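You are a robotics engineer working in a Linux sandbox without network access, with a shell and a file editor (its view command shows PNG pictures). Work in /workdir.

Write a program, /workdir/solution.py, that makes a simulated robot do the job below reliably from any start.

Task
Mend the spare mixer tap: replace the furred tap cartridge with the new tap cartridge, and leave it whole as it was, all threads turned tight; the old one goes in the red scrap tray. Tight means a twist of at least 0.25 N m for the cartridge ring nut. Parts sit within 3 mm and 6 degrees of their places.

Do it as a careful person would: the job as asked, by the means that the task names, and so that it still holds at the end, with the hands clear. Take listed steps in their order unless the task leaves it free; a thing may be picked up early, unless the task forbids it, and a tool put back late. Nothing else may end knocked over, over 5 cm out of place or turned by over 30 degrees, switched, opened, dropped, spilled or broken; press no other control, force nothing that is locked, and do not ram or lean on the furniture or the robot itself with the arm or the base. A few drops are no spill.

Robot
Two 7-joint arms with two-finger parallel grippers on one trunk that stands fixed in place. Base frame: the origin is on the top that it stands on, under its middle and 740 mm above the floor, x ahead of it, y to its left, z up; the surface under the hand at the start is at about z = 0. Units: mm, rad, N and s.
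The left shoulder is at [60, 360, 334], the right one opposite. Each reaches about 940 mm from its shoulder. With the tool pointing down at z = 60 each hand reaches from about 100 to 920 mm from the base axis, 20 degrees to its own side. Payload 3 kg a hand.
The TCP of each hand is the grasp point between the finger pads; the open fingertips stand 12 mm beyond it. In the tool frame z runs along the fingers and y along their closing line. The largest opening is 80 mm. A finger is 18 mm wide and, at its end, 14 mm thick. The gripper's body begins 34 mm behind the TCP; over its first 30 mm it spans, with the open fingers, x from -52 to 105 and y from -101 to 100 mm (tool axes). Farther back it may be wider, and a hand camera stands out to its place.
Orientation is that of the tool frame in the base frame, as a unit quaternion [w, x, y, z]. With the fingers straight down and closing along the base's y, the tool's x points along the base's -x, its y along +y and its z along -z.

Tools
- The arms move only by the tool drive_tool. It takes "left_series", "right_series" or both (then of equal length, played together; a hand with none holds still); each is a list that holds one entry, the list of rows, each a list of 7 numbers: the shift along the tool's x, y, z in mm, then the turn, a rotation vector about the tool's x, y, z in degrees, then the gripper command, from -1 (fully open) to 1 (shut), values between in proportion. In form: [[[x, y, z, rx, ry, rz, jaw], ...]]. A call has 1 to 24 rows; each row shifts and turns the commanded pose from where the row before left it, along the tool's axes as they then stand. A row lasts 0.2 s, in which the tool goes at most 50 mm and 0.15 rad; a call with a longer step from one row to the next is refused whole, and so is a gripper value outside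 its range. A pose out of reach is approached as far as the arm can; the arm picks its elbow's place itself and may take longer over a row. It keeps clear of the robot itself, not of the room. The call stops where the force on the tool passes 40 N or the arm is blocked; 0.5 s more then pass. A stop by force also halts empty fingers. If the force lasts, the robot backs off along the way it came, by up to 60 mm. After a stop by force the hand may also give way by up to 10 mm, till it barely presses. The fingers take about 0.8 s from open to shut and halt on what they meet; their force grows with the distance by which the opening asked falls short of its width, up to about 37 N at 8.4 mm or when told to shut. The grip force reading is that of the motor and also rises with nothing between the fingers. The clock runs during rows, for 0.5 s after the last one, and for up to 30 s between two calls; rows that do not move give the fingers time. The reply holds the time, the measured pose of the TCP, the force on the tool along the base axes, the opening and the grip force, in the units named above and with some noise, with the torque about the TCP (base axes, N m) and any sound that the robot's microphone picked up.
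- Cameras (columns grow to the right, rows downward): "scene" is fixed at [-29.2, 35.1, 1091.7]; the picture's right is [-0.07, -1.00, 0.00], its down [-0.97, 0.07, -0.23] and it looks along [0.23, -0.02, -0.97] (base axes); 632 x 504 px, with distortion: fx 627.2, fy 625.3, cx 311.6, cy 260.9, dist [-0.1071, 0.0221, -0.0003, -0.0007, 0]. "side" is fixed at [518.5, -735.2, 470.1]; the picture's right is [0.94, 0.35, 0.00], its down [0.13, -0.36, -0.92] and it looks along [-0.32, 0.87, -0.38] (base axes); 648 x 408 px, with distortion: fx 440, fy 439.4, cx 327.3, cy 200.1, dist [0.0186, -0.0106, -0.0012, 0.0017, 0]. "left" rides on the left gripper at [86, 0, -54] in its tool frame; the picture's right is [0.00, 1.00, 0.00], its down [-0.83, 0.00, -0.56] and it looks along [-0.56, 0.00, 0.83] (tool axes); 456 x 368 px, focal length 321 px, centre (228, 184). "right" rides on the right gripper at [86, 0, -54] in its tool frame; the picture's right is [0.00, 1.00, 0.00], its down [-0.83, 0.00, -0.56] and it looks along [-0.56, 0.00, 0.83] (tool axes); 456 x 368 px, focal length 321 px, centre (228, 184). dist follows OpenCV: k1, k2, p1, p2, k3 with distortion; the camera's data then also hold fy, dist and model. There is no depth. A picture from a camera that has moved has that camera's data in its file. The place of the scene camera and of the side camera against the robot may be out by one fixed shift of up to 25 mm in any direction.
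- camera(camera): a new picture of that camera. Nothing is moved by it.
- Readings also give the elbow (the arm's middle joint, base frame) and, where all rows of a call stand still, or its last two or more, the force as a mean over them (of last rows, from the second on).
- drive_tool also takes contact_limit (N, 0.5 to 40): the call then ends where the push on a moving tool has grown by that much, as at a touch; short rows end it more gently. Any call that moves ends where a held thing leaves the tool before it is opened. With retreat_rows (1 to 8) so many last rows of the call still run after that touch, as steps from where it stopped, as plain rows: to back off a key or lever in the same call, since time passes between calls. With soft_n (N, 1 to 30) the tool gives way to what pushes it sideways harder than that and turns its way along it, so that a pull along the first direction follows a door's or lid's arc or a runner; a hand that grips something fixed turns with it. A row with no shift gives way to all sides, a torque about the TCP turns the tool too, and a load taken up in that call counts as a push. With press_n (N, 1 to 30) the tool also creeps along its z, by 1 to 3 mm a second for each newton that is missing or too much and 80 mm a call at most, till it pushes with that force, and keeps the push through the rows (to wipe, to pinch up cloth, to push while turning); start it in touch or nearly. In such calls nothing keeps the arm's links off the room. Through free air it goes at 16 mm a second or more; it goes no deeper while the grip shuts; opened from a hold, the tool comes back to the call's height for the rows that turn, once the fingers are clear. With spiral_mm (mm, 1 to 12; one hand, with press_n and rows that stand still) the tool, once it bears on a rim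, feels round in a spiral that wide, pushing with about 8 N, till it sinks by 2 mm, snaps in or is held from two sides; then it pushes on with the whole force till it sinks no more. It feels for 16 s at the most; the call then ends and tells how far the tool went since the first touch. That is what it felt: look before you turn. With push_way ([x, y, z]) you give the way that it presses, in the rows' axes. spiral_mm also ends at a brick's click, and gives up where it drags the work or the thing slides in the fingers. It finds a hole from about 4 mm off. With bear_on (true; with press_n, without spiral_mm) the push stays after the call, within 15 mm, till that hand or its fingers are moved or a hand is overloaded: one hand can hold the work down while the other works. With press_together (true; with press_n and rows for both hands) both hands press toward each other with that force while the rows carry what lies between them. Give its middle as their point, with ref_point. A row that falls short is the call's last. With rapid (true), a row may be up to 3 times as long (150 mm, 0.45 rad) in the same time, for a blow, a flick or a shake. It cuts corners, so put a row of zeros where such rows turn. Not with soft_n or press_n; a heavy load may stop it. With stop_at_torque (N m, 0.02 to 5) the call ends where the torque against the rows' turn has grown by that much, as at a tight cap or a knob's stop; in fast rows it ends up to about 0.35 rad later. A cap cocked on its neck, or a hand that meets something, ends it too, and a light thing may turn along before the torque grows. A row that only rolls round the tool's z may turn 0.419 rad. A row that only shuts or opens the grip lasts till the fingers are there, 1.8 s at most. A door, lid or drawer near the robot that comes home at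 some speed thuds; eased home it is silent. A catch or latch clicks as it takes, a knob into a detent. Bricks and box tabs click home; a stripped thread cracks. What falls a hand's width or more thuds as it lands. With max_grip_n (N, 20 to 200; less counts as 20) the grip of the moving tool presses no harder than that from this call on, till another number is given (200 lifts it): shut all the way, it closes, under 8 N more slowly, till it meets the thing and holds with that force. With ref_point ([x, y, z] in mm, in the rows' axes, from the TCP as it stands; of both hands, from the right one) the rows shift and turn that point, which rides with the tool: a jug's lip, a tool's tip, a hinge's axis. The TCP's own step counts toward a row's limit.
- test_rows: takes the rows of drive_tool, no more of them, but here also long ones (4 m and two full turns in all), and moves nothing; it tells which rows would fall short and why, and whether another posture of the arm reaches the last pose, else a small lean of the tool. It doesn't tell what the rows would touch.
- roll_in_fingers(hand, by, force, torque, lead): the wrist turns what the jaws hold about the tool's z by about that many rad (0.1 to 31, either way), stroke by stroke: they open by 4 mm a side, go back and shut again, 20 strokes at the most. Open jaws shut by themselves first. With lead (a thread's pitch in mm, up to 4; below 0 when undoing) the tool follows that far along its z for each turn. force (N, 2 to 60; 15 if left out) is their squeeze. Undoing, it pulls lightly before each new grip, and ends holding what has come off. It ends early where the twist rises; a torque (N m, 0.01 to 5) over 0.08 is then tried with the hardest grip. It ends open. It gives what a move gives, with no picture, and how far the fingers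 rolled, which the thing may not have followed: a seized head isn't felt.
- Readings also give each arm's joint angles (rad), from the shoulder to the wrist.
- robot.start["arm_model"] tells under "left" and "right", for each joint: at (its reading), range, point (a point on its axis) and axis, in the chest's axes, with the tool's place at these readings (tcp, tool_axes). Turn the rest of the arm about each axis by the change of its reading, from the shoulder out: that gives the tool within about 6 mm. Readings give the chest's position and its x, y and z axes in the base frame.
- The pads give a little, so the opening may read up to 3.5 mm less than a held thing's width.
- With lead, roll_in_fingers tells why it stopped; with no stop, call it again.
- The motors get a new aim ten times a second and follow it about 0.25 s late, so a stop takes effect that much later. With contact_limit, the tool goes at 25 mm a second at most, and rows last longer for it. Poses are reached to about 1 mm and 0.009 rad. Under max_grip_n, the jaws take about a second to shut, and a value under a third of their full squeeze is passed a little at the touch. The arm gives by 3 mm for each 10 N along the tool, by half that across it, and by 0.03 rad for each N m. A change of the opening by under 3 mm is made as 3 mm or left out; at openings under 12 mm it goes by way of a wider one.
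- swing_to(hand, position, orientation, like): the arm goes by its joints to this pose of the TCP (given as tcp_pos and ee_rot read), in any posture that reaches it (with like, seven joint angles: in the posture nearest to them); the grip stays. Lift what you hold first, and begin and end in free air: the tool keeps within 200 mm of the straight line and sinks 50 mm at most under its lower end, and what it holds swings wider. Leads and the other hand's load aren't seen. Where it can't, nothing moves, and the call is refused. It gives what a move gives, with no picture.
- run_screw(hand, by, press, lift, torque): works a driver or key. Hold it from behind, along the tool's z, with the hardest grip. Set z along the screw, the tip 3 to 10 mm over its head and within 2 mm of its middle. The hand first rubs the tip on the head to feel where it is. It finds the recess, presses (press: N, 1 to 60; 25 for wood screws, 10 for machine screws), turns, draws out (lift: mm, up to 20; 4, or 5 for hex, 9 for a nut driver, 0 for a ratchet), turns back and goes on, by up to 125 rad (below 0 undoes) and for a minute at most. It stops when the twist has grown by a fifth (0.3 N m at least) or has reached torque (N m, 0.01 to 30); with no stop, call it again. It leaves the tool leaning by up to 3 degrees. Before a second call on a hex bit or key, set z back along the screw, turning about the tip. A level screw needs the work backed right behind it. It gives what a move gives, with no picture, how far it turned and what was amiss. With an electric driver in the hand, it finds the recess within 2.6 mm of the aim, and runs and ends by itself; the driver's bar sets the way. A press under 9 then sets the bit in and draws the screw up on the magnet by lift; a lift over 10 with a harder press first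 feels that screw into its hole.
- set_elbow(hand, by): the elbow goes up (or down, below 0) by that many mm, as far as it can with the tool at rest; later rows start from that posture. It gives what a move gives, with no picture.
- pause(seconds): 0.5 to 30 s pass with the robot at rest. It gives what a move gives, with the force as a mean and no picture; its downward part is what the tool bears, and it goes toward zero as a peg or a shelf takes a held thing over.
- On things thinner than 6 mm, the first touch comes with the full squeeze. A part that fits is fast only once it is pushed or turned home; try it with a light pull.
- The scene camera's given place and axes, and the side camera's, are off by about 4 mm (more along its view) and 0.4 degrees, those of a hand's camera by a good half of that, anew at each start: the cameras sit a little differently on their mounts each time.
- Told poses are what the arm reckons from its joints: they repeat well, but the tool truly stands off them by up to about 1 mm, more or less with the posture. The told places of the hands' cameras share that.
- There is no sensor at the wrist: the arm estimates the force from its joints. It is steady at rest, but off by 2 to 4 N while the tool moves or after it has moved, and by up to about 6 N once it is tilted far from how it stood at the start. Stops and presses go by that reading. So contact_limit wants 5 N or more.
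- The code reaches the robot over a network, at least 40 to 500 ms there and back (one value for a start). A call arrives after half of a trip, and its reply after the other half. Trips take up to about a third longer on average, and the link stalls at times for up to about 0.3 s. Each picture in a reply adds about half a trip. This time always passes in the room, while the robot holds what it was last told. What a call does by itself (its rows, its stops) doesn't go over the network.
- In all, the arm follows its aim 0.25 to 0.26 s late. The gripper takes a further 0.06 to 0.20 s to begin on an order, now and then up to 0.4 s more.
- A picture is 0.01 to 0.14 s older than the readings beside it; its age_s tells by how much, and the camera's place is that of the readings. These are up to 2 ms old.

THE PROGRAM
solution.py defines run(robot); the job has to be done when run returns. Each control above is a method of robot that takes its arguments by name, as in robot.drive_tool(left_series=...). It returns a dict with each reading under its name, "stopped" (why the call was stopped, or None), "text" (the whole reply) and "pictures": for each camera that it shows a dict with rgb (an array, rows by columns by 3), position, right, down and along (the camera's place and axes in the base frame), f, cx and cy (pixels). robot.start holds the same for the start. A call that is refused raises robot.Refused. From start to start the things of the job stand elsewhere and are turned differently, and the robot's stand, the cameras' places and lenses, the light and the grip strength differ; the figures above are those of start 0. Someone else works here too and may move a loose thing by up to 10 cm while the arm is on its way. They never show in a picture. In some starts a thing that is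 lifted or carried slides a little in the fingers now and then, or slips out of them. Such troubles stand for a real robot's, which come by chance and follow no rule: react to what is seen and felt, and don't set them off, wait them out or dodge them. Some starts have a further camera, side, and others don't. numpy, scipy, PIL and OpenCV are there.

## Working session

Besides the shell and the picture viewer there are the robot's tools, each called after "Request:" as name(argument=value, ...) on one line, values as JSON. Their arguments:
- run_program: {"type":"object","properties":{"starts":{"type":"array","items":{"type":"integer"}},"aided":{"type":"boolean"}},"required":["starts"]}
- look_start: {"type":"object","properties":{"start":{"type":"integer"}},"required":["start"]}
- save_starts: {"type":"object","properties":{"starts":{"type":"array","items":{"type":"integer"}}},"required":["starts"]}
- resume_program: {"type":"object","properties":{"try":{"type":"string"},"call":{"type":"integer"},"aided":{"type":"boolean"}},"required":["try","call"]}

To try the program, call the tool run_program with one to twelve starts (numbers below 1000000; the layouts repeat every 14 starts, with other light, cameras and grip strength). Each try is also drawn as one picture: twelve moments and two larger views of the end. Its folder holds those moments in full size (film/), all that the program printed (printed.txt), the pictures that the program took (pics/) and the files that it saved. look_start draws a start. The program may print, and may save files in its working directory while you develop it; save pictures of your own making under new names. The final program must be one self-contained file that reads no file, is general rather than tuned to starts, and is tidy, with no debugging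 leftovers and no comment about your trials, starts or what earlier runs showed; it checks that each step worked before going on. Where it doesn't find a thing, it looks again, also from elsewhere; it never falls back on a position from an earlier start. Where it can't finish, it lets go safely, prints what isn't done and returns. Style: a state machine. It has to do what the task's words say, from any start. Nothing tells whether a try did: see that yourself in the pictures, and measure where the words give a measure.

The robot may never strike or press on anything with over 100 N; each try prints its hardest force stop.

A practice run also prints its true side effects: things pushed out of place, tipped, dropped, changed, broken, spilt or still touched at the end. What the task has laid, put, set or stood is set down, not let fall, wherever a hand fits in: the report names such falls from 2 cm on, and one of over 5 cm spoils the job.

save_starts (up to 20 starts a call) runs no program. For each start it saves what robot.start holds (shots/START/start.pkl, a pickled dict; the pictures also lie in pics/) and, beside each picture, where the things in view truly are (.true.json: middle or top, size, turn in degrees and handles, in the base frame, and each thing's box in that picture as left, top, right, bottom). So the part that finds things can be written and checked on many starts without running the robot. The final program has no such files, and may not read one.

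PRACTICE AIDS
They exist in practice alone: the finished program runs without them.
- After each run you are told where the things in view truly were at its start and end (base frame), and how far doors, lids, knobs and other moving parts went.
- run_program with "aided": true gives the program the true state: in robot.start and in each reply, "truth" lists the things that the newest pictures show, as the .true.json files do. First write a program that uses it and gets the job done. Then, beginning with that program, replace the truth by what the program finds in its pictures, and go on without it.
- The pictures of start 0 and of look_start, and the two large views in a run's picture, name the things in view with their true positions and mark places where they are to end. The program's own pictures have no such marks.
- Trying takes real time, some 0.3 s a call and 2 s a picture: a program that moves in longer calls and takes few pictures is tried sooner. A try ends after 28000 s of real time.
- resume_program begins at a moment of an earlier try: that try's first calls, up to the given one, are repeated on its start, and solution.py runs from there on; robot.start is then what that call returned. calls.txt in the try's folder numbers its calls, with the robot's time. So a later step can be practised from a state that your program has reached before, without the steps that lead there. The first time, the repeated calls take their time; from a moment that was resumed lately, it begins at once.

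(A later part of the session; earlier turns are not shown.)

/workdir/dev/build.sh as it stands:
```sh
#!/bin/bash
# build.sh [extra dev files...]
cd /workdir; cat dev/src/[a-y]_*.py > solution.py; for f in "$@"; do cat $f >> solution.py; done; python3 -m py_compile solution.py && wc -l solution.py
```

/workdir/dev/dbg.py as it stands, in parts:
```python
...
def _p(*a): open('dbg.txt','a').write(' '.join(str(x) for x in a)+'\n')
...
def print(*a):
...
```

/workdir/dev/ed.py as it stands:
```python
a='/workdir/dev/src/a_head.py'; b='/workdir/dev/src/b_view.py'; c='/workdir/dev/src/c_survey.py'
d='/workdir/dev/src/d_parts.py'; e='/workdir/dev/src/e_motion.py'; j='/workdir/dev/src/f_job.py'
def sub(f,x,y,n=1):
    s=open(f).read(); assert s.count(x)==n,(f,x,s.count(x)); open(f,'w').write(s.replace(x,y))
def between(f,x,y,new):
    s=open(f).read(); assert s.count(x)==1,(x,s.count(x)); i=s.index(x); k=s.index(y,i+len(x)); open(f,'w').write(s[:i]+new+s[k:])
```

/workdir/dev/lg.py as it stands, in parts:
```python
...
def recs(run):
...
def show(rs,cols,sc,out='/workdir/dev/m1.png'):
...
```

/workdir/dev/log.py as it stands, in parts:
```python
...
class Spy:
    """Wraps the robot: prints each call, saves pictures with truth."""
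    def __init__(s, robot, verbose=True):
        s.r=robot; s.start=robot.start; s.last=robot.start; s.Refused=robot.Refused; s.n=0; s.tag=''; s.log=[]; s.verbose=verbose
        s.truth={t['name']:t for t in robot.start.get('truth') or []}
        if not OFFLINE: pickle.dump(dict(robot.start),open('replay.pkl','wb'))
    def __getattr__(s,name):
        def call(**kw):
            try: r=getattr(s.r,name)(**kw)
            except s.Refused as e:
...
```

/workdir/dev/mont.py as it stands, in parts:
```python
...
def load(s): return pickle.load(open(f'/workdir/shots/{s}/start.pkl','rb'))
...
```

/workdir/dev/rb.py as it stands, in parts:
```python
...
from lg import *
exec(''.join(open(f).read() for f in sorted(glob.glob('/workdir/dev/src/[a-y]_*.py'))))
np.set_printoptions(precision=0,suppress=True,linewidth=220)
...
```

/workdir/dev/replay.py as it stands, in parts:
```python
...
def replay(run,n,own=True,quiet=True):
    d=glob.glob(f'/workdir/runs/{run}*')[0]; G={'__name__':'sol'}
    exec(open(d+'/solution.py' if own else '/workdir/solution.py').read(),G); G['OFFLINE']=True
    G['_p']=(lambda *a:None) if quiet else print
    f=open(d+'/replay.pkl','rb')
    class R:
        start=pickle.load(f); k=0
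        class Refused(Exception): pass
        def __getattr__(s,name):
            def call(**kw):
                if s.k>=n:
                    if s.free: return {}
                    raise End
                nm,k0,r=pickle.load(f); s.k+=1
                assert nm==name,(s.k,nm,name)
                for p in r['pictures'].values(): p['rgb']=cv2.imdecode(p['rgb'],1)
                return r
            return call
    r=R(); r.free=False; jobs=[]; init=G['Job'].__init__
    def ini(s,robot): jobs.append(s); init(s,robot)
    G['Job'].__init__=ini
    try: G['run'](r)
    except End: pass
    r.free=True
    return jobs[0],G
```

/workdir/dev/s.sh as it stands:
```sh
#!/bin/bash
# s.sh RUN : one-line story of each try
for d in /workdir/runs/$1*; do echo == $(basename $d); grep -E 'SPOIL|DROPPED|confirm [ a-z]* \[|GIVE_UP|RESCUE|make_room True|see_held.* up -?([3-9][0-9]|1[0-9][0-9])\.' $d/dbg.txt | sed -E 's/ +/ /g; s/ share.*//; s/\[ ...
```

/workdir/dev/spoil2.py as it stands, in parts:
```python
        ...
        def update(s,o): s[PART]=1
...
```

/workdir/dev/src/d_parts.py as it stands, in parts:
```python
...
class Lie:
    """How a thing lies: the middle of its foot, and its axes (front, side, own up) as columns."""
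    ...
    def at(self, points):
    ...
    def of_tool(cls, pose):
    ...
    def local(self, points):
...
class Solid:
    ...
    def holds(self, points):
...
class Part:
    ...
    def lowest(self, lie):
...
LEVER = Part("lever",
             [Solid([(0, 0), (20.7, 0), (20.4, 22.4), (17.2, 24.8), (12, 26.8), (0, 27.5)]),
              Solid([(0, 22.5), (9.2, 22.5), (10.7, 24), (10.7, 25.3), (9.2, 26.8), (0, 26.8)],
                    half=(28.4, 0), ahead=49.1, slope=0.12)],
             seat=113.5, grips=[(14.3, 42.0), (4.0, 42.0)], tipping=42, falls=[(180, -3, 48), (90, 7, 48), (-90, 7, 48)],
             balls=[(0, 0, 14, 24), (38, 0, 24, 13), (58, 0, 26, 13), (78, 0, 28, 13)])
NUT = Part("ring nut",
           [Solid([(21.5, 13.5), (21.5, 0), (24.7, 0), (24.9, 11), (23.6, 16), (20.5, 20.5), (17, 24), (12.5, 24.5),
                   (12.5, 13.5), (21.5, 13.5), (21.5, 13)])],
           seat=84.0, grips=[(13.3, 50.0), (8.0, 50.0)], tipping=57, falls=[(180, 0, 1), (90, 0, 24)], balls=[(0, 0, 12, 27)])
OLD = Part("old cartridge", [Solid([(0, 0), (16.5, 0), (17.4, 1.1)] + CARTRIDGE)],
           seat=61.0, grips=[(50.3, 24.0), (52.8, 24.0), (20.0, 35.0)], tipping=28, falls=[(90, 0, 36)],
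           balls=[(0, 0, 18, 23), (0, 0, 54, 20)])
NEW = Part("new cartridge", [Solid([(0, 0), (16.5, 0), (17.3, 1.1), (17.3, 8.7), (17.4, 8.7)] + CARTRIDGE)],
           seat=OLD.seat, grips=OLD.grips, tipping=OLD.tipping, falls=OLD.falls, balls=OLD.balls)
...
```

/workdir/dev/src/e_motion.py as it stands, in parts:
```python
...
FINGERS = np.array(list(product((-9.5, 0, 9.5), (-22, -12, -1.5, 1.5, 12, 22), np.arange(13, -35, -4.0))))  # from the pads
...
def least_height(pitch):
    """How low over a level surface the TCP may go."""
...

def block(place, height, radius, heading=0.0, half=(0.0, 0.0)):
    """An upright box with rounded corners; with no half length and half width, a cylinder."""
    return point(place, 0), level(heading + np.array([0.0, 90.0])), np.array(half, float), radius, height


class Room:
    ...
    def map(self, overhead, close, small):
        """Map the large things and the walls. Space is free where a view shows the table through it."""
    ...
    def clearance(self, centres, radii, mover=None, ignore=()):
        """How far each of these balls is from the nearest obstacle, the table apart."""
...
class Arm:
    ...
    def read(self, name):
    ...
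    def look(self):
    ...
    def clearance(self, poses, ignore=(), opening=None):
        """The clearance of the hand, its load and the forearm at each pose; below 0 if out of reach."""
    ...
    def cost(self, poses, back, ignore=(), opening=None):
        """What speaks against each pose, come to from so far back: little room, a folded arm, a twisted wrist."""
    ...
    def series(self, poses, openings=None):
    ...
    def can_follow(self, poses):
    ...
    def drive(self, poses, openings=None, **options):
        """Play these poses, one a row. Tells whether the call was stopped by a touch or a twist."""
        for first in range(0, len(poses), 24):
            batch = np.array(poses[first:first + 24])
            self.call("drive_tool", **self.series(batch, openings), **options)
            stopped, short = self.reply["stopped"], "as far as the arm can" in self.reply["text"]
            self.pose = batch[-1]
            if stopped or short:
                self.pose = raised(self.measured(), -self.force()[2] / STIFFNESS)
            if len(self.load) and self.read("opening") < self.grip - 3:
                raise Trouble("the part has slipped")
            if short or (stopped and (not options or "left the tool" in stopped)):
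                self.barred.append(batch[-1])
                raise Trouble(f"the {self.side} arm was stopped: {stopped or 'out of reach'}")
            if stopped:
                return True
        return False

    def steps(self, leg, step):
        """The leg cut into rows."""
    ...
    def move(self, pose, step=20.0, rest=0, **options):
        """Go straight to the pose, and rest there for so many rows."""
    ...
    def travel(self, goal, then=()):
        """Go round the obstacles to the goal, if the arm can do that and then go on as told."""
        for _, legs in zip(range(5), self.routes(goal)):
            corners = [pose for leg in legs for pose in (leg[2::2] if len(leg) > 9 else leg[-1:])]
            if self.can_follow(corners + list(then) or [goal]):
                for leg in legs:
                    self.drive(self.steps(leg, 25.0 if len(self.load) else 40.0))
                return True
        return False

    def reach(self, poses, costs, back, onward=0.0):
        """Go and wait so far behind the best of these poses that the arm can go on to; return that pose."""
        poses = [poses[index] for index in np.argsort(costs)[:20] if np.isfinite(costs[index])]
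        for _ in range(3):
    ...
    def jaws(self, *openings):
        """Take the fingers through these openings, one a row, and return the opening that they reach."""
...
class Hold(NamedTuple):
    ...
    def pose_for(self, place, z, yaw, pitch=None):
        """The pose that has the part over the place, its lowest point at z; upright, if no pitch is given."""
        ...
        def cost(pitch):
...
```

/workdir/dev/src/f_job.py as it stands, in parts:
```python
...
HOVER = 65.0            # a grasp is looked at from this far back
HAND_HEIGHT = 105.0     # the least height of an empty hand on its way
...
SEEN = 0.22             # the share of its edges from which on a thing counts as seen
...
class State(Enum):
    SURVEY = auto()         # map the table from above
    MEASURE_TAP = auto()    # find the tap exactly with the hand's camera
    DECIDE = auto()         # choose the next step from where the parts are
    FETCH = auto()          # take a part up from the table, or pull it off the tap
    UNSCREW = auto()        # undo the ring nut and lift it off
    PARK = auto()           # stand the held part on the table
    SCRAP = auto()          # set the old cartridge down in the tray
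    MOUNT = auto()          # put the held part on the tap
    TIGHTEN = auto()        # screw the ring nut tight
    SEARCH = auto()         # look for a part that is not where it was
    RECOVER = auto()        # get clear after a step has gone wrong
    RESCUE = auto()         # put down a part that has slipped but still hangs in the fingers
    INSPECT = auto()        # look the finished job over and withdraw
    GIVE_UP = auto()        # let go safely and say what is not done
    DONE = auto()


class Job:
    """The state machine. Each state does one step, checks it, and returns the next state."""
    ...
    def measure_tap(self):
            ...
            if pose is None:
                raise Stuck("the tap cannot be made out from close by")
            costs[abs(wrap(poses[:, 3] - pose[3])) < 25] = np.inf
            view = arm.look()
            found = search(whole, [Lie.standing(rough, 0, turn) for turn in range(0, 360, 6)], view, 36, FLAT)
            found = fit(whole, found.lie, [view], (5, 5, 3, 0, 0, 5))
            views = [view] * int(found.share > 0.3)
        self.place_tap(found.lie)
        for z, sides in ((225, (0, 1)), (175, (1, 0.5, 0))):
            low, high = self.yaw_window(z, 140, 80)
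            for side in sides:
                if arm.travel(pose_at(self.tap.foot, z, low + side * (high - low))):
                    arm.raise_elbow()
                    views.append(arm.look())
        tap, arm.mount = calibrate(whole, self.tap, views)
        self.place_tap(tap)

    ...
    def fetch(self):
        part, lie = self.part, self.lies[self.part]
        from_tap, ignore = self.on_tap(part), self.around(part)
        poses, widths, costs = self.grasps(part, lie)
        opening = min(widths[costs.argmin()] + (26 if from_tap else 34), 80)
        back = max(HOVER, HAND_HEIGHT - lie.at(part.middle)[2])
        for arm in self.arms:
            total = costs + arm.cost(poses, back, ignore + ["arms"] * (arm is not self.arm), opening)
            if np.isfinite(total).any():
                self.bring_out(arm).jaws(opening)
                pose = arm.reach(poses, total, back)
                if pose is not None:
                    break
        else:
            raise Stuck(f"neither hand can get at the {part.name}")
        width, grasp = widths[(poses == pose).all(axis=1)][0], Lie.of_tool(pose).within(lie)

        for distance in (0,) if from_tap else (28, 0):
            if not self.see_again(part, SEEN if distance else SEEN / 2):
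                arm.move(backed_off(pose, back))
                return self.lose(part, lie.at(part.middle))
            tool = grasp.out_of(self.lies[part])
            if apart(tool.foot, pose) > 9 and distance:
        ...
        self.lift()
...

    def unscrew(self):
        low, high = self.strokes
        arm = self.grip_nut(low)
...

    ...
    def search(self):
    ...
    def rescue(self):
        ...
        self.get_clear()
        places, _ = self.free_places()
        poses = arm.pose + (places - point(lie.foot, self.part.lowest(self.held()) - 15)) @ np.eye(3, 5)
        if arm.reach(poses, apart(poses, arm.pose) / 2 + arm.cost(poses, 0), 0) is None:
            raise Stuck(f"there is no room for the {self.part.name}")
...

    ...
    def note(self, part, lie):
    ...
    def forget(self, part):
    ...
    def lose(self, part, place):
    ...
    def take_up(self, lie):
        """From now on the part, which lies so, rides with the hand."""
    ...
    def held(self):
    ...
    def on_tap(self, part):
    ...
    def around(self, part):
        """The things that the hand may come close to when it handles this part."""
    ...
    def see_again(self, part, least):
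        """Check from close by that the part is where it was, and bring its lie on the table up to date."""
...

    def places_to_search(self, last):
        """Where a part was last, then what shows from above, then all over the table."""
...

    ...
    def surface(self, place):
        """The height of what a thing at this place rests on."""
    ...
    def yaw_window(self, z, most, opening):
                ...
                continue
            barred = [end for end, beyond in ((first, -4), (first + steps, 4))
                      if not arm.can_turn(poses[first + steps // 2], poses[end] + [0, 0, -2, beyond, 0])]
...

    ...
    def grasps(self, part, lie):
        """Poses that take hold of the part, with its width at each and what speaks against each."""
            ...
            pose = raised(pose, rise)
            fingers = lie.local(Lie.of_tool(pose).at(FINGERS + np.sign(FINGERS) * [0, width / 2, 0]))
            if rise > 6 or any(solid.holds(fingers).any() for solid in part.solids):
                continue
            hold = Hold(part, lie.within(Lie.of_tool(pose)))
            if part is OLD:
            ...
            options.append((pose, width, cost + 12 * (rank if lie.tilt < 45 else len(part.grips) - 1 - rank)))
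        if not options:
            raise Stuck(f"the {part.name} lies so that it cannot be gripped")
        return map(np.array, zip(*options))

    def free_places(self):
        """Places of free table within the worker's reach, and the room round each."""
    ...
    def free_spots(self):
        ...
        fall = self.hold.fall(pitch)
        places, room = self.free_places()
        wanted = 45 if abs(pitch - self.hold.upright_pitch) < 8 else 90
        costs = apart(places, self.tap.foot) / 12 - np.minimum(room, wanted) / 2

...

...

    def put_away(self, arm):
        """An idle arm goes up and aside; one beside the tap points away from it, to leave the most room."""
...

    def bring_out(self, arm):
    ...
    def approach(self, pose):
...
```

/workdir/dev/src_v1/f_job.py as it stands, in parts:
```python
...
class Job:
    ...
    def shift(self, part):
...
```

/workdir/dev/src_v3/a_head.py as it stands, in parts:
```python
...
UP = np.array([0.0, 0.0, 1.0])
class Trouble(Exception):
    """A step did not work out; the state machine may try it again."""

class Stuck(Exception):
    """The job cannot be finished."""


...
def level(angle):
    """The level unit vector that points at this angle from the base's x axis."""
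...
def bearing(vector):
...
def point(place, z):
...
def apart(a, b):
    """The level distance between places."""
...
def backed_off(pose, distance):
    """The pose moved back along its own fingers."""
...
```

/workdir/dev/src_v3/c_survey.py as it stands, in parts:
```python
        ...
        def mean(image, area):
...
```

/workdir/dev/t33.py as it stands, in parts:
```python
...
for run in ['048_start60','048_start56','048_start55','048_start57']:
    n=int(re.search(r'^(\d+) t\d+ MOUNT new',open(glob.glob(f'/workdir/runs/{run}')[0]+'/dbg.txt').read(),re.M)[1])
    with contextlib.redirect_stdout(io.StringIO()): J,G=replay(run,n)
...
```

View /workdir/dev/m1.png

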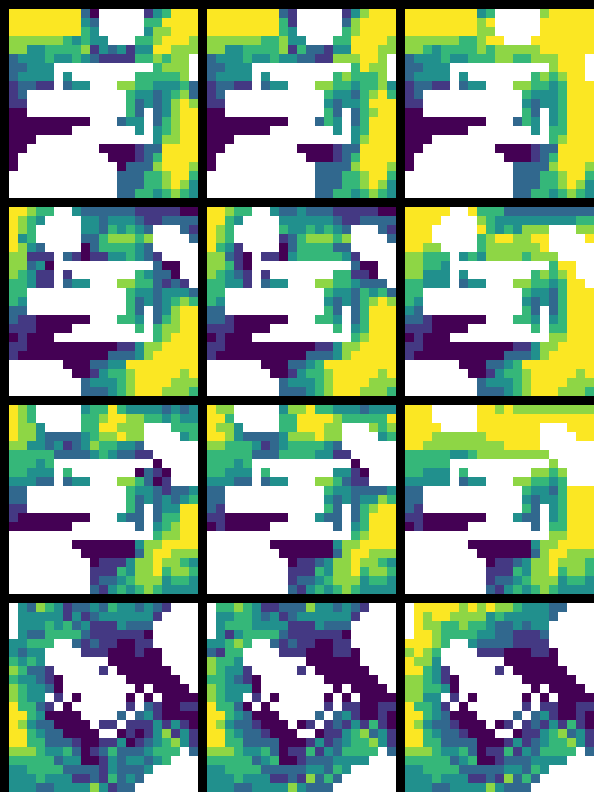

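```bash
cd /workdir/dev; cp -r src src_v4; cat > /tmp/x.py <<'E'
from ed import *
# self-clearance stops
sub(a,'''class Stuck(Exception):''','''class OutOfReach(Trouble):
    """The arm has halted at its own limits, without touching anything."""


class Stuck(Exception):''')
sub(e,'''            if short or (stopped and (not options or "left the tool" in stopped)):
                self.barred.append(batch[-1])
                raise Trouble(f"the {self.side} arm was stopped: {stopped or 'out of reach'}")
''','''            if short or (stopped and (not options or "left the tool" in stopped)):
                self.barred.append(batch[-1])
                kind = OutOfReach if short or "arm near" in stopped else Trouble
                raise kind(f"the {self.side} arm was stopped: {stopped or 'out of reach'}")
''')
sub(e,'''            if self.can_follow(corners + list(then) or [goal]):
                for leg in legs:
                    self.drive(self.steps(leg, 25.0 if len(self.load) else 40.0))
                return True
        return False
''','''            if self.can_follow(corners + list(then) or [goal]):
                try:
                    for leg in legs:
                        self.drive(self.steps(leg, 25.0 if len(self.load) else 40.0))
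                except OutOfReach:
                    return False
                return True
        return False
''')
sub(j,"for z, sides in ((225, (0, 1)), (175, (1, 0.5, 0))):","for z, sides in ((225, (0.05, 0.9)), (175, (0.92, 0.5, 0.05))):")
sub(j,"((first, -4), (first + steps, 4))","((first, -6), (first + steps, 6))")
# rough grasps
sub(e,'''def block(place,''','''def straddles(pose, width, part, lie):
    """Tell whether the fingers, at this pose and so wide apart, are clear of the part."""
    fingers = lie.local(Lie.of_tool(pose).at(FINGERS + np.sign(FINGERS) * [0, width / 2, 0]))
    return not any(solid.holds(fingers).any() for solid in part.solids)


def block(place,''')
sub(j,'''            fingers = lie.local(Lie.of_tool(pose).at(FINGERS + np.sign(FINGERS) * [0, width / 2, 0]))
            if rise > 6 or any(solid.holds(fingers).any() for solid in part.solids):
                continue
''','''            if rise > 6 or not straddles(pose, width, part, lie):
                continue
''')
sub(j,'''        if not options:
            raise Stuck(f"the {part.name} lies so that it cannot be gripped")
        return map(np.array, zip(*options))
''','''        return [np.array(column) for column in zip(*options)]

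    def rough_grasps(self, part, lie, opening):
        """Poses at any yaw that have the part between the fingers, which will turn it as they close."""
        places = lie.at([part.middle, (0, 0, part.skin[:, 2].max() / 2)])
        poses = [np.r_[place + rise * UP, yaw, pitch]
                 for place, rise, yaw, pitch in product(places, (0, 6), range(0, 360, 15), (0, -20, -40, 18, 30))]
        return np.array([pose for pose in poses if pose[2] > part.lowest(lie) + least_height(pose[4])
                         and straddles(pose, opening - 9, part, lie)]).reshape(-1, 5)
''')
between(j,'''        from_tap, ignore = self.on_tap(part), self.around(part)
''','''        width, grasp = widths''','''        from_tap, grasps = self.on_tap(part), self.grasps(part, lie)
        if not grasps:
            return State.SHIFT
        poses, widths, costs = grasps
        back = max(HOVER, HAND_HEIGHT - lie.at(part.middle)[2])
        opening = min(widths[costs.argmin()] + (26 if from_tap else 34), 80)
        pose = self.reach_by_either(poses, costs, back, self.around(part), opening)
        if pose is None:
            return State.SHIFT
''')
sub(j,'''                arm.move(backed_off(pose, back))
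                return self.lose(part, lie.at(part.middle))''','''                self.arm.move(backed_off(pose, back))
                return self.lose(part, lie.at(part.middle))''')
sub(j,'''    def unscrew(self):
''','''    def shift(self):
        part, lie = self.part, self.lies[self.part]
        back = max(HOVER, HAND_HEIGHT - lie.at(part.middle)[2])
        for opening in () if self.on_tap(part) else (62, 80):
            poses = self.rough_grasps(part, lie, opening)
            pose = self.reach_by_either(poses, abs(poses[:, 4]) / 3 + poses[:, 2], back, [part.name], opening)
            if pose is not None:
                break
        else:
            raise Stuck(f"neither hand can get at the {part.name}")
        if not self.see_again(part, SEEN / 2) or apart(self.lies[part].foot, lie.foot) > 6:
            return self.lose(part, lie.at(part.middle))
        self.approach(pose)
        self.arm.grip = self.arm.jaws(*np.linspace(opening, 0, 12), 0)
        self.take_up(lie)
        return State.RESCUE if self.arm.grip > 4 else State.RECOVER

    def unscrew(self):
''')
sub(j,'''    UNSCREW = auto() ''','''    SHIFT = auto()          # get any hold on a part that lies too cramped for a proper one
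    UNSCREW = auto() ''')
sub(j,"# put down a part that has slipped but still hangs in the fingers","# put a part that is held askew down in the open")
sub(j,'''        places, _ = self.free_places()
        poses = arm.pose + (places - point(lie.foot, self.part.lowest(self.held()) - 15)) @ np.eye(3, 5)
        if arm.reach(poses, apart(poses, arm.pose) / 2 + arm.cost(poses, 0), 0) is None:''','''        places, room = self.free_places()
        poses = arm.pose + (places - point(lie.at(self.part.middle), self.part.lowest(self.held()) - 15)) @ np.eye(3, 5)
        if arm.reach(poses, apart(poses, arm.pose) / 4 - np.minimum(room, 90) + arm.cost(poses, 0), 0) is None:''')
between(j,'''        for arm in self.arms:
            total = costs + arm.cost(poses, 0, ["arms"]''','''    def places_to_search''','''        return None if self.reach_by_either(poses, costs, 0, [], 80.0) is None else self.arm.look()

''')
sub(j,'''    def put_away(self, arm):''','''    def reach_by_either(self, poses, costs, back, ignore, opening):
        """Let whichever hand can go and wait so far behind the best of these poses. Returns that pose, or None."""
        for arm in self.arms if len(poses) else ():
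            total = costs + arm.cost(poses, back, ignore + ["arms"] * (arm is not self.arm), opening)
            if np.isfinite(total).any():
                self.bring_out(arm).jaws(opening)
                pose = arm.reach(poses, total, back)
                if pose is not None:
                    return pose
        return None

    def put_away(self, arm):''')
E
PYTHONPATH=. python3 /tmp/x.py; cd ..; dev/build.sh dev/log.py dev/dbg.py; cat dev/drop.py; cd dev; cat > snap.py <<'E'
"""snapshots of a Job (room, arms, lies) at the start of a state, for offline planning with the present sources"""
import pickle,glob,re,io,contextlib,os,sys,types,numpy as np
from replay import replay
SRC=''.join(open(f).read() for f in sorted(glob.glob('/workdir/dev/src/[a-y]_*.py')))
def snap(run,pattern):
    fn=f'/tmp/snap_{run}_{re.sub("[^a-zA-Z]","",pattern)}.pkl'
    if not os.path.exists(fn):
        n=int(re.search(r'^(\d+) t\d+ '+pattern,open(glob.glob(f'/workdir/runs/{run}')[0]+'/dbg.txt').read(),re.M)[1])
        with contextlib.redirect_stdout(io.StringIO()): J,G=replay(run,n)
        L=lambda l:(l.foot,l.axes)
        pickle.dump(dict(wall=J.room.to_wall,clutter=J.room.to_clutter,things=J.room.things,tap=L(J.tap),tray=L(J.tray),lies={k.name:L(v) for k,v in J.lies.items()},
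            arms=[(a.side,a.pose,a.way_back,{k:v for k,v in a.reply.items() if k!='pictures'}) for a in J.arms],lever=J.lever_costs,strokes=J.strokes),open(fn,'wb'))
    S=pickle.load(open(fn,'rb')); G={'__name__':'sol'}; exec(SRC,G)
    class R:
        start={**S['arms'][0][3]}; Refused=Exception
        def test_rows(**k): return {}
    J=G['Job'](R); J.arms.sort(key=lambda a:a.side!=S['arms'][0][0])
    for a,(s,p,w,r) in zip(J.arms,S['arms']): a.pose,a.way_back,a.reply=p,w,r
    J.room.to_wall,J.room.to_clutter,J.room.things=S['wall'],S['clutter'],S['things']; J.tap=G['Lie'](*S['tap']); J.tray=G['Lie'](*S['tray'])
    J.lies={p:G['Lie'](*S['lies'][p.name]) for p in(G['LEVER'],G['NUT'],G['OLD'],G['NEW']) if p.name in S['lies']}
    J.worker=J.arm=J.arms[0]; J.lever_costs,J.strokes,J.measured=S['lever'],S['strokes'],True
    return J,G
E
cat > t34.py <<'E'
from snap import *
import time
rng=np.random.default_rng(0)
for run_ in sys.argv[1:]:
    J,G=snap(run_,'MOUNT new'); globals().update({k:v for k,v in G.items() if not k.startswith('__')})
    for part in (NEW,):
        res=[]; t=0
        while len(res)<40:
            p=J.tap.foot+level(rng.uniform(0,360))*rng.uniform(60,150); z=J.surface(p)
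            if J.room.clearance((p+(z+20)*UP)[None],17.,J.arm)[0]<0: continue
            lie=Lie((0,0,0),Rotation.from_euler('xyz',[90,0,rng.uniform(0,360)],degrees=True).as_matrix()); lie=Lie(point(p-lie.at(part.middle),z-part.lowest(lie)),lie.axes)
            J.note(part,lie); t0=time.time(); ok=[]
            for op in(62,80):
                P=J.rough_grasps(part,lie,op); ok.append(len(P) and np.isfinite(J.arm.cost(P,85,[part.name],op)).sum())
            t=time.time()-t0; J.forget(part); res.append((*(p-J.tap.foot)[:2].round(),z,*ok))
        res=np.array(res); print(run_,(res[:,3]>0).mean(),(res[:,3:].sum(1)>0).mean(),'%.1fs'%t,[tuple(r[:3].astype(int).tolist()) for r in res if not r[3:].sum()])
E
(python3 t34.py 048_start60 048_start56 & python3 t34.py 048_start55 048_start57; wait)
```

```text
1929 solution.py

# ---- dev only: let go of the part for a moment, to practise recoveries
import random as _random
_rng=None; _left={}
_drive=Arm.drive
def _dropping(s,poses,openings=None,**o):
    job=JOB[0]
    if len(s.load) and not o and not openings and len(poses)>2 and job.hold and _left.get(job.part.name,0)>0 and _rng.random()<DROP_P:
        k=_rng.randrange(1,len(poses)); k=min(k,22); _left[job.part.name]-=1
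        s.call('drive_tool',**s.series(np.array(poses[:k+1]),[0.]*(k-1)+[s.grip+3]*2)); s.pose=np.array(poses[k]); _p('   DROPPED',job.part.name,s.pose)
        s.call('drive_tool',**s.series(np.array([s.pose]*3),[s.grip+3,0,0]))
        if s.read('opening')<s.grip-3: raise Trouble('dropped')
        if k+1==len(poses): return False
        poses=poses[k+1:]
    return _drive(s,poses,openings,**o)
Arm.drive=_dropping
DROP_P=0.35; JOB=[None]
def run(robot):
    global _rng
    _rng=_random.Random(int(robot.start['pictures']['scene']['rgb'].sum())); _left.update({p.name:2 for p in(LEVER,NUT,OLD,NEW)})
    JOB[0]=Job(Spy(robot)); JOB[0].TROUBLES=30; JOB[0].run()
048_start60 0.825 0.875 0.2s [(-50, 102, 0), (9, 139, 0), (-97, -24, 0), (-80, -32, 0), (-17, 137, 0)]
048_start56 0.675 0.8 0.3s [(37, 101, 0), (-33, 70, 6), (38, 105, 0), (59, 30, 6), (-94, 54, 0), (-97, 15, 0), (-99, 80, 0), (-70, 127, 0)]
048_start55 0.7 0.8 0.2s [(-38, 96, 0), (-50, 102, 0), (-108, 2, 0), (-80, 10, 0), (7, 140, 0), (-80, -32, 0), (-148, 10, 0), (-91, -6, 0)]
048_start57 0.325 0.575 0.2s [(46, -111, 0), (-68, -37, 6), (21, -147, 0), (65, -16, 6), (110, -67, 0), (-131, -6, 0), (-149, 10, 0), (44, -105, 0), (48, -81, 0), (55, -82, 0), (104, -17, 0), (88, -53, 0), (-26, -82, 6), (-61, -37, 6), (-54, -123, 0), (-130, -27, 0), (72, -84, 0)]
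```

```bash
cd /workdir/dev; cat > drop2.py <<'E'

# ---- dev only: let each part fall beside the tap, to practise recoveries
_mount=Job.mount; _scrap=Job.scrap; _left={}
def _fall(s):
    part,arm=s.part,s.arm
    if not _left.get(part) or abs(s.hold.upright_pitch)>20 or arm is not s.worker: return
    _left[part]-=1; side=bearing(arm.pose[:3]-s.tap.foot) if apart(arm.pose,s.tap.foot)>60 else bearing(s.tray.foot-s.tap.foot)
    P=np.array([s.hold.pose_for(s.tap.foot+level(side+_rng.uniform(-50,50))*_rng.uniform(35,95),_rng.uniform(100,140),y,_rng.uniform(-15,15)) for y in range(0,360,15)])
    pose=arm.reach(P,arm.cost(P,0),0); _p('   DROPPED',part.name,pose)
    if pose is None: return
    arm.call('drive_tool',**arm.series(np.array([arm.pose]*6),[arm.grip+4]*3+[0]*3)); raise Trouble('dropped')
Job.mount=lambda s: _fall(s) or _mount(s)
Job.scrap=lambda s: _fall(s) or _scrap(s)
def run(robot):
    global _rng
    _rng=np.random.default_rng(int(robot.start['pictures']['scene']['rgb'].sum())); _left.update({LEVER:1,NUT:1,NEW:1,OLD:1})
    j=Job(Spy(robot)); j.TROUBLES=24; j.run()
E
sed -i "s/GIVE_UP|RESCUE/GIVE_UP|SHIFT|RESCUE/" s.sh; cd ..; dev/build.sh dev/log.py dev/dbg.py dev/drop2.py
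```

```text
1946 solution.py
```

Request:
run_program(starts=[58,60,61,62,63,67], aided=true)

```text
start 58: the program ran to its end; ended at 1131 s after 697 calls; force stops 1, the hardest at 40 N; side effects: none; picture: runs/049_start58/film.png
truly, at the start (base frame, mm): new tap cartridge middle [336.0, 303.0, 34.0], turned -82.0 degrees; cartridge ring nut middle [210.0, 290.0, 96.0], turned 180.0 degrees; mixer lever middle [210.0, 324.0, 129.0], turned 180.0 degrees; scrap dish top [205.0, -210.0, 4.0], turned -90.0 degrees; leaflet middle [547.0, 103.0, 133.0], turned -82.0 degrees; hobby tool box lid middle [634.0, 640.0, 167.0], turned to -0.0 degrees (shut 0.0, open 105.0); third socket switch middle [758.0, -255.0, 287.0], turned to -7.0 degrees (shut -7.0, open 7.0); fourth socket switch middle [758.0, -285.0, 287.0], turned to 7.0 degrees (shut -7.0, open 7.0); hobby tool box middle [635.0, 640.0, 62.0], turned -90.0 degrees
truly, at the end (base frame, mm): new tap cartridge middle [211.0, 290.0, 95.0], turned 40.0 degrees; cartridge ring nut middle [233.0, 155.0, 22.0], turned 24.0 degrees; mixer lever middle [289.0, 154.0, 16.0], turned 126.0 degrees; furred tap cartridge middle [191.0, -242.0, 21.0], turned -47.0 degrees; scrap dish top [205.0, -211.0, 4.0], turned -90.0 degrees; fourth socket switch middle [758.0, -285.0, 287.0], turned to 7.0 degrees (shut -7.0, open 7.0); third socket switch middle [758.0, -255.0, 287.0], turned to -7.0 degrees (shut -7.0, open 7.0)
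truly, parts that move: hobby tool box lid turns from 0 (shut) to 105 (open) degrees: -0 at the start, -0 to -0 on the way, -0 at the end; third socket switch turns from -7 (shut) to 7 (open) degrees: -7 at the start, -7 to -7 on the way, -7 at the end; fourth socket switch turns from -7 (shut) to 7 (open) degrees: 7 at the start, 7 to 7 on the way, 7 at the end
park: the right arm was stopped: stopped in row 2 (right hand): the force on the tool passed its limit at 40 N (the readings are from after the stop); the commanded pose is now the measured one
scrap: dropped
Looking for the old cartridge.
Looking for the new cartridge.
Looking for the new cartridge.
fetch: the fingers closed to 33 mm, not on the new cartridge
mount: dropped
Looking for the ring nut.
Giving up: the ring nut is nowhere to be found.
Not done: the ring nut is not fitted; the lever is not fitted

start 60: the program ran to its end; ended at 824 s after 422 calls; force stops 0; side effects: mixer worn was dropped, not set down; picture: runs/049_start60/film.png
truly, at the start (base frame, mm): new tap cartridge middle [216.0, 175.0, 34.0], turned -125.0 degrees; cartridge ring nut middle [210.0, 290.0, 96.0], turned 180.0 degrees; mixer lever middle [210.0, 324.0, 129.0], turned 180.0 degrees; scrap dish top [205.0, -210.0, 4.0], turned -90.0 degrees; hobby tool box lid middle [634.0, 640.0, 167.0], turned to -0.0 degrees (shut 0.0, open 105.0); leaflet middle [576.0, 159.0, 133.0], turned -79.0 degrees; third socket switch middle [758.0, -255.0, 287.0], turned to -7.0 degrees (shut -7.0, open 7.0); hobby tool box middle [635.0, 640.0, 62.0], turned -90.0 degrees; fourth socket switch middle [758.0, -285.0, 287.0], turned to 7.0 degrees (shut -7.0, open 7.0)
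truly, at the end (base frame, mm): new tap cartridge middle [223.0, 149.0, 34.0], turned -133.0 degrees; cartridge ring nut middle [357.0, 254.0, 13.0], turned 53.0 degrees; mixer lever middle [255.0, 76.0, 16.0], turned 151.0 degrees; furred tap cartridge middle [189.0, 161.0, 17.0], turned 139.0 degrees; scrap dish top [205.0, -210.0, 4.0], turned -90.0 degrees; fourth socket switch middle [758.0, -285.0, 287.0], turned to 7.0 degrees (shut -7.0, open 7.0); third socket switch middle [758.0, -255.0, 287.0], turned to -7.0 degrees (shut -7.0, open 7.0)
truly, parts that move: hobby tool box lid turns from 0 (shut) to 105 (open) degrees: -0 at the start, -0 to -0 on the way, -0 at the end; third socket switch turns from -7 (shut) to 7 (open) degrees: -7 at the start, -7 to -7 on the way, -7 at the end; fourth socket switch turns from -7 (shut) to 7 (open) degrees: 7 at the start, 7 to 7 on the way, 7 at the end
park: the part has slipped
recover: the right arm was stopped: stopped in row 1 (right hand): the held thing left the tool; the commanded pose is now the measured one
Looking for the lever.
scrap: dropped
Looking for the old cartridge.
Giving up: the old cartridge is nowhere to be found.
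Not done: the old cartridge is not in the tray; the new cartridge is not fitted; the ring nut is not fitted; the lever is not fitted

start 61: the program ran to its end; ended at 1567 s after 726 calls; force stops 0; side effects: none; picture: runs/049_start61/film.png
truly, at the start (base frame, mm): new tap cartridge middle [127.0, 31.0, 34.0], turned 96.0 degrees; cartridge ring nut middle [260.0, 240.0, 96.0], turned -180.0 degrees; mixer lever middle [260.0, 274.0, 129.0], turned -180.0 degrees; scrap dish top [255.0, -260.0, 4.0], turned -90.0 degrees; leaflet middle [632.0, 128.0, 133.0], turned -105.0 degrees; hobby tool box lid middle [684.0, 590.0, 167.0], turned to -0.0 degrees (shut 0.0, open 105.0); third socket switch middle [809.0, -305.0, 287.0], turned to -7.0 degrees (shut -7.0, open 7.0); fourth socket switch middle [809.0, -335.0, 287.0], turned to 7.0 degrees (shut -7.0, open 7.0)
truly, at the end (base frame, mm): new tap cartridge middle [260.0, 241.0, 95.0], turned -5.0 degrees; cartridge ring nut middle [260.0, 240.0, 96.0], turned 38.0 degrees; mixer lever middle [261.0, 274.0, 129.0], turned 179.0 degrees; furred tap cartridge middle [266.0, -275.0, 21.0], turned -63.0 degrees; scrap dish top [255.0, -262.0, 4.0], turned -90.0 degrees; fourth socket switch middle [809.0, -335.0, 287.0], turned to 7.0 degrees (shut -7.0, open 7.0); third socket switch middle [809.0, -305.0, 287.0], turned to -7.0 degrees (shut -7.0, open 7.0)
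truly, parts that move: hobby tool box lid turns from 0 (shut) to 105 (open) degrees: -0 at the start, -0 to -0 on the way, -0 at the end; third socket switch turns from -7 (shut) to 7 (open) degrees: -7 at the start, -7 to -7 on the way, -7 at the end; fourth socket switch turns from -7 (shut) to 7 (open) degrees: 7 at the start, 7 to 7 on the way, 7 at the end
scrap: dropped
Looking for the old cartridge.
mount: dropped
Looking for the new cartridge.
mount: the part has slipped
Looking for the new cartridge.
mount: dropped
Looking for the ring nut.
Looking for the ring nut.
mount: dropped
Looking for the lever.
rescue: the part has slipped
Looking for the lever.
Looking for the lever.
Looking for the lever.
Looking for the lever.
The tap has its new cartridge, and the old one is in the scrap tray.

start 62: the program ran to its end; ended at 562 s after 324 calls; force stops 0; side effects: none; picture: runs/049_start62/film.png
truly, at the start (base frame, mm): new tap cartridge middle [193.0, -54.0, 34.0], turned -52.0 degrees; cartridge ring nut middle [260.0, 140.0, 96.0], turned -180.0 degrees; mixer lever middle [260.0, 174.0, 129.0], turned -180.0 degrees; scrap dish top [255.0, -360.0, 4.0], turned -90.0 degrees; third socket switch middle [809.0, -405.0, 287.0], turned to -7.0 degrees (shut -7.0, open 7.0); hobby tool box lid middle [684.0, 490.0, 167.0], turned to -0.0 degrees (shut 0.0, open 105.0); leaflet middle [564.0, 37.0, 133.0], turned -98.0 degrees; hobby tool box middle [685.0, 490.0, 62.0], turned -90.0 degrees
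truly, at the end (base frame, mm): new tap cartridge middle [260.0, 140.0, 95.0], turned -48.0 degrees; cartridge ring nut middle [389.0, 83.0, 13.0], turned -118.0 degrees; mixer lever middle [362.0, 358.0, 16.0], turned 170.0 degrees; furred tap cartridge middle [243.0, -355.0, 21.0], turned 91.0 degrees; scrap dish top [255.0, -360.0, 4.0], turned -90.0 degrees; fourth socket switch middle [809.0, -435.0, 287.0], turned to 7.0 degrees (shut -7.0, open 7.0)
truly, parts that move: third socket switch turns from -7 (shut) to 7 (open) degrees: -7 at the start, -7 to -7 on the way, -7 at the end; hobby tool box lid turns from 0 (shut) to 105 (open) degrees: -0 at the start, -0 to -0 on the way, -0 at the end; fourth socket switch turns from -7 (shut) to 7 (open) degrees: 7 at the start, 7 to 7 on the way, 7 at the end
scrap: dropped
Looking for the old cartridge.
Looking for the old cartridge.
mount: dropped
Looking for the new cartridge.
mount: dropped
Looking for the ring nut.
Giving up: there is no room for the ring nut.
Not done: the ring nut is not fitted; the lever is not fitted

start 63: the program ran to its end; ended at 647 s after 411 calls; force stops 0; side effects: mixer worn was dropped, not set down; picture: runs/049_start63/film.png
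truly, at the start (base frame, mm): new tap cartridge middle [103.0, 79.0, 34.0], turned 28.0 degrees; cartridge ring nut middle [260.0, 140.0, 96.0], turned -180.0 degrees; mixer lever middle [260.0, 174.0, 129.0], turned -180.0 degrees; scrap dish top [255.0, -360.0, 4.0], turned -90.0 degrees; hobby tool box lid middle [684.0, 490.0, 167.0], turned to -0.0 degrees (shut 0.0, open 105.0); third socket switch middle [809.0, -405.0, 287.0], turned to -7.0 degrees (shut -7.0, open 7.0); leaflet middle [553.0, -47.0, 133.0], turned -87.0 degrees; fourth socket switch middle [809.0, -435.0, 287.0], turned to 7.0 degrees (shut -7.0, open 7.0); hobby tool box middle [685.0, 490.0, 62.0], turned -90.0 degrees
truly, at the end (base frame, mm): new tap cartridge middle [103.0, 79.0, 34.0], turned 28.0 degrees; cartridge ring nut middle [381.0, 278.0, 13.0], turned -176.0 degrees; mixer lever middle [332.0, -9.0, 16.0], turned 135.0 degrees; furred tap cartridge middle [328.0, 26.0, 17.0], turned 135.0 degrees; scrap dish top [255.0, -360.0, 4.0], turned -90.0 degrees; fourth socket switch middle [809.0, -435.0, 287.0], turned to 7.0 degrees (shut -7.0, open 7.0); third socket switch middle [809.0, -405.0, 287.0], turned to -7.0 degrees (shut -7.0, open 7.0)
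truly, parts that move: hobby tool box lid turns from 0 (shut) to 105 (open) degrees: -0 at the start, -0 to -0 on the way, -0 at the end; third socket switch turns from -7 (shut) to 7 (open) degrees: -7 at the start, -7 to -7 on the way, -7 at the end; fourth socket switch turns from -7 (shut) to 7 (open) degrees: 7 at the start, 7 to 7 on the way, 7 at the end
scrap: dropped
Looking for the old cartridge.
Giving up: the old cartridge is nowhere to be found.
Not done: the old cartridge is not in the tray; the new cartridge is not fitted; the ring nut is not fitted; the lever is not fitted

start 67: the program ran to its end; ended at 302 s after 184 calls; force stops 0; side effects: mixer worn was dropped, not set down; picture: runs/049_start67/film.png
truly, at the start (base frame, mm): new tap cartridge middle [280.0, 215.0, 34.0], turned -126.0 degrees; cartridge ring nut middle [354.0, 339.0, 96.0], turned 135.0 degrees; mixer lever middle [377.0, 363.0, 129.0], turned 135.0 degrees; scrap dish top [158.0, 157.0, 4.0], turned -112.0 degrees; leaflet middle [417.0, 32.0, 133.0], turned -151.0 degrees
truly, at the end (base frame, mm): new tap cartridge middle [280.0, 215.0, 34.0], turned -126.0 degrees; cartridge ring nut middle [332.0, 542.0, 13.0], turned -76.0 degrees; mixer lever middle [594.0, 349.0, 16.0], turned 90.0 degrees; furred tap cartridge middle [357.0, 129.0, 17.0], turned 110.0 degrees; scrap dish top [158.0, 157.0, 4.0], turned -112.0 degrees; leaflet middle [417.0, 32.0, 133.0], turned -151.0 degrees
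truly, parts that move: hobby tool box lid turns from 0 (shut) to 105 (open) degrees: -0 at the start, -0 to -0 on the way, -0 at the end
scrap: dropped
Looking for the old cartridge.
Giving up: neither hand can get at the old cartridge.
Not done: the old cartridge is not in the tray; the new cartridge is not fitted; the ring nut is not fitted; the lever is not fitted
```

```bash
cd /workdir; dev/s.sh 049
```

```text
== 049_start58
 DROPPED old; 205 old  t90; 217 up -102.3; 228 up -101.9; 256 new  t0; 278 new  t0; DROPPED nut; 460 make_room True ;693 t1126 GIVE_UP nut right;

== 049_start60
 101 lever  t0; DROPPED old;418 t816 GIVE_UP old right;

== 049_start61
 DROPPED old; 200 old  t90; 210 up 96.8; 219 up 92.6; 237 up -50.1; 242 up -50.3; DROPPED new; 271 new  t90; 282 up -77.9; 286 up -77.9; 315 new  t0; DROPPED nut; 373 nut  t180; 385 up -144.2; 389 up -144.2; 401 nut  t0; DROPPED lever; 566 lever  t177;566 t1161 SHIFT lever right;575 t1185 RESCUE lever right; 588 lever  t90;588 t1208 SHIFT lever right;594 t1228 RESCUE lever right; 610 lever  t90; 631 up -124.8; 635 up -124.8; 659 lever  t90; 670 up 64.9; 675 up 64.9; 682 make_room True ; 691 lever  t0;

== 049_start62
 DROPPED old; 161 old  t90;161 t296 SHIFT old right;168 t311 RESCUE old right; 189 old  t90; 200 up -101.9; 209 up -102.2; DROPPED new; 242 new  t0; DROPPED nut; 302 nut  t180; 314 up -167.9;314 t530 GIVE_UP nut right;

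== 049_start63
 DROPPED old; 362 make_room True ;406 t634 GIVE_UP old right;

== 049_start67
 DROPPED old; 181 old  t90;181 t295 SHIFT old left;181 t295 GIVE_UP old left;
```

```bash
cd /workdir; grep -B7 -A6 -m1 'passed its limit' runs/049_start58/dbg.txt | cut -c1-170; for s in 60 63; do sed -n '/DROPPED old/,$p' runs/049_start$s/dbg.txt | grep -E 'guesses|confirm |pic scene' | cut -c1-130 | head -8; done;  sed -n '/DROPPED nut/,$p' runs/049_start58/dbg.txt | grep -E 'guesses|confirm |pic scene' | cut -c1-130 | head -8; cat dev/lg.py
```

```text
  169 set_e r t294 [210.  288.6 160. ] -168.1 -0.3 F[ 1.5  1.  -1.5] Mz-0.23 o49.0 g31 q3 0.3  
  171 drive r t298 [187.7  49.3 160.7] 60.3 -0.5 F[ 2.5  0.7 -1.8] Mz-0.08 o49.0 g31 q3 0.1  
  172 drive r t300 [188.3  49.6  52.4] 60.3 -0.4 F[1.5 0.5 0.7] Mz-0.09 o49.0 g31 q3 0.0  
  173 pic right ['set_down', 'park'] new ta [336, 303, 34] -82 0 | cartri [189, 50, 51] 94 0 | mixer  [289, 155, 16] 126 0
    173 see_held  [-0.2 -0.8 14.8] up -0.3 share 0.07
  174 drive r t304 [188.2  48.8  12.9] 60.3 -0.5 F[ 0.4 -0.2  1.8] Mz-0.02 o49.0 g31 q3 0.0  
  175 drive r t305 [188.1  48.8  12.5] 60.3 -0.4 F[ 0.2 -0.7  3.7] Mz-0.15 o57.8 g0 q3 0.0 stopped in row 2 (right hand): the force on the tool passed  ['stops so far: 1,
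   PRINT park: the right arm was stopped: stopped in row 2 (right hand): the force on the tool passed its limit at 40 N (the readings are from after the stop); the comman
175 t305 RECOVER ring nut right
  176 drive r t307 [188.1  48.5  12.5] 60.3 -0.5 F[ 0.7 -0.1 -0.6] Mz-0.17 o74.9 g0 q3 0.0  ['stops so far: 1, the hardest at 40 N']
  177 drive r t308 [188.1  48.5  12.5] 60.3 -0.5 F[ 0.8 -0.1 -0.6] Mz-0.18 o79.9 g0 q3 0.0  ['stops so far: 1, the hardest at 40 N']
  178 drive r t310 [188.2  48.9  42. ] 60.3 -0.4 F[ 0.8  0.1 -0.3] Mz-0.1 o79.9 g0 q3 0.1  ['stops so far: 1, the hardest at 40 N']
  179 drive r t312 [188.5  48.7  82.4] 60.3 -0.5 F[ 2.7 -0.2 -0.6] Mz-0.14 o79.9 g0 q3 0.1  ['stops so far: 1, the hardest at 40 N']
179 t312 FETCH old cartridge right
    219 guesses  [([70.0, 293.0, 17.0], 90)] share 0.40
    223 confirm   share 0.05
  224 pic scene ['places_to_search', 'search'] new ta [223, 149, 34] -133 0 | cartri [357, 254, 13] 53 0 | mixer  [255, 76, 16] 15
  229 pic scene ['places_to_search', 'search'] new ta [223, 149, 34] -133 0 | cartri [357, 254, 13] 53 0 | mixer  [255, 76, 16] 15
    233 guesses  [] share 0.38
    238 guesses  [] share 0.43
    242 guesses  [] share 0.38
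    246 guesses  [([64.0, 274.0, 17.0], 90)] share 0.09
    155 guesses  [] share 0.43
  156 pic scene ['places_to_search', 'search'] new ta [103, 79, 34] 28 0 | cartri [381, 278, 13] -176 0 | mixer  [332, -9, 16] 135
  162 pic scene ['places_to_search', 'search'] new ta [103, 79, 34] 28 0 | cartri [381, 278, 13] -176 0 | mixer  [332, -9, 16] 135
    166 guesses  [] share 0.45
    170 guesses  [] share 0.37
    175 guesses  [] share 0.37
    179 guesses  [([54.0, -263.0, 17.0], 90), ([215.0, -318.0, 21.0], 90)] share 0.23
    194 confirm   share 0.07
import pickle,glob,cv2,numpy as np,sys
sys.path.insert(0,'/workdir/dev')
from mont import mont,save
def recs(run):
    d=glob.glob(f'/workdir/runs/{run}*')[0] if not run.startswith('/') else run
    out=[]
    try: f=open(d+'/log.pkl','rb')
    except FileNotFoundError: return out
    while True:
        try: r=pickle.load(f)
        except EOFError: break
        r['pic']['rgb']=cv2.imdecode(r['pic']['rgb'],1)[...,::-1].copy(); r['run']=d.split('/')[-1]; out.append(r)
    return out
def show(rs,cols,sc,out='/workdir/dev/m1.png'):
    ims=[]
    for r in rs:
        i=r.get('im',r['pic']['rgb']); i=cv2.rotate(i,cv2.ROTATE_180) if r['cam'] in('left','right') else i.copy()
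        cv2.putText(i,f"{r['run'][:3]}:{r['n']} {r['stack'][1]} {r.get('note','')}",(5,i.shape[0]-8),0,.55*i.shape[1]/456,(255,255,0),1); ims.append(i)
    save(out,mont(ims,cols,(int(456*sc),int(368*sc))))
if __name__=='__main__':
    rs=recs(sys.argv[1]); ns=[int(a) for a in sys.argv[4:]]
    show([r for r in rs if not ns or r['n'] in ns],int(sys.argv[2]),float(sys.argv[3]))
```

```bash
cd /workdir; sed -n '/DROPPED nut/,$p' runs/049_start58/dbg.txt | grep -E 'pic' | cut -c1-150 | head -3; sed -n '/DROPPED old/,$p' runs/049_start67/dbg.txt | grep -E 'pic' | cut -c1-60; python3 - <<'E'
import sys; sys.path.insert(0,'/workdir/dev')
from lg import *
def after(run,key,k):
    t=open(f'/workdir/runs/{run}/dbg.txt').read(); t=t[t.index(key):]
    import re; ns=[int(x) for x in re.findall(r'^  (\d+) pic',t,re.M)]
    R={r['n']:r for r in recs(run)}; return [R[ns[i]] for i in k]
show(after('049_start58','DROPPED nut',[0,2,3])+after('049_start60','DROPPED old',[0,3])+after('049_start63','DROPPED old',[0])+after('049_start67','DROPPED old',[0,-2,-1]),3,.9)
E
```

```text
  166 pic left ['look_at', 'search'] new ta [280, 215, 34] -
  167 pic scene ['places_to_search', 'search'] new ta [280, 
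  171 pic scene ['places_to_search', 'search'] new ta [280, 
  176 pic left ['look_at', 'search'] new ta [280, 215, 34] -
  181 pic left ['look_at', 'confirm'] new ta [280, 215, 34] Traceback (most recent call last):
  File "<stdin>", line 7, in <module>
  File "<stdin>", line 4, in after
ValueError: substring not found
```

View /workdir/dev/m1.png

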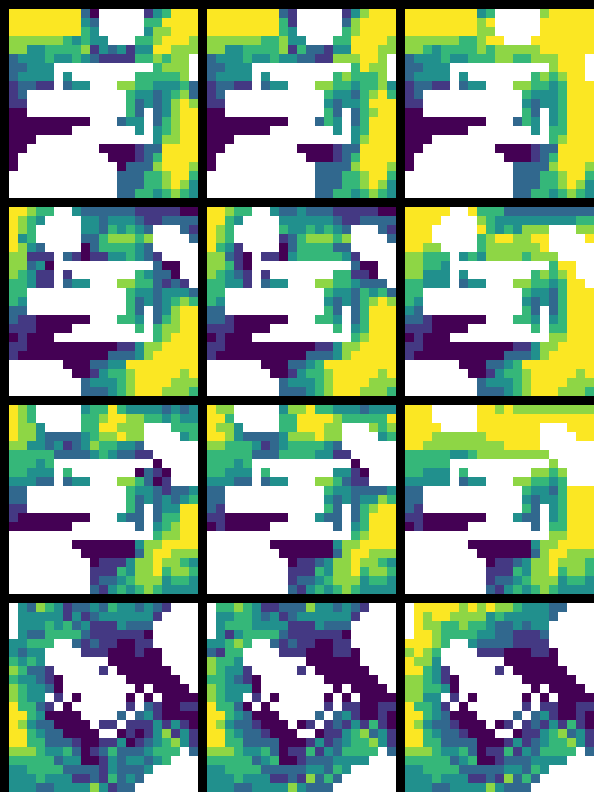

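```bash
cd /workdir; cat > dev/aft.py <<'E'
from lg import *
import re
def after(run,key,k):
    t=open(f'/workdir/runs/{run}/dbg.txt').read(); t=t[t.index(key):]
    ns=[int(x) for x in re.findall(r'^  (\d+) pic',t,re.M)]
    R={r['n']:r for r in recs(run)}; return [R[ns[i]] for i in k]
E
cd dev; python3 - <<'E'
from aft import *
show(after('049_start58','DROPPED ring',[0,2,3])+after('049_start60','DROPPED old',[0,3])+after('049_start63','DROPPED old',[0])+after('049_start67','DROPPED old',[2,-2,-1]),3,.9)
E
```

```text
(no output)
```

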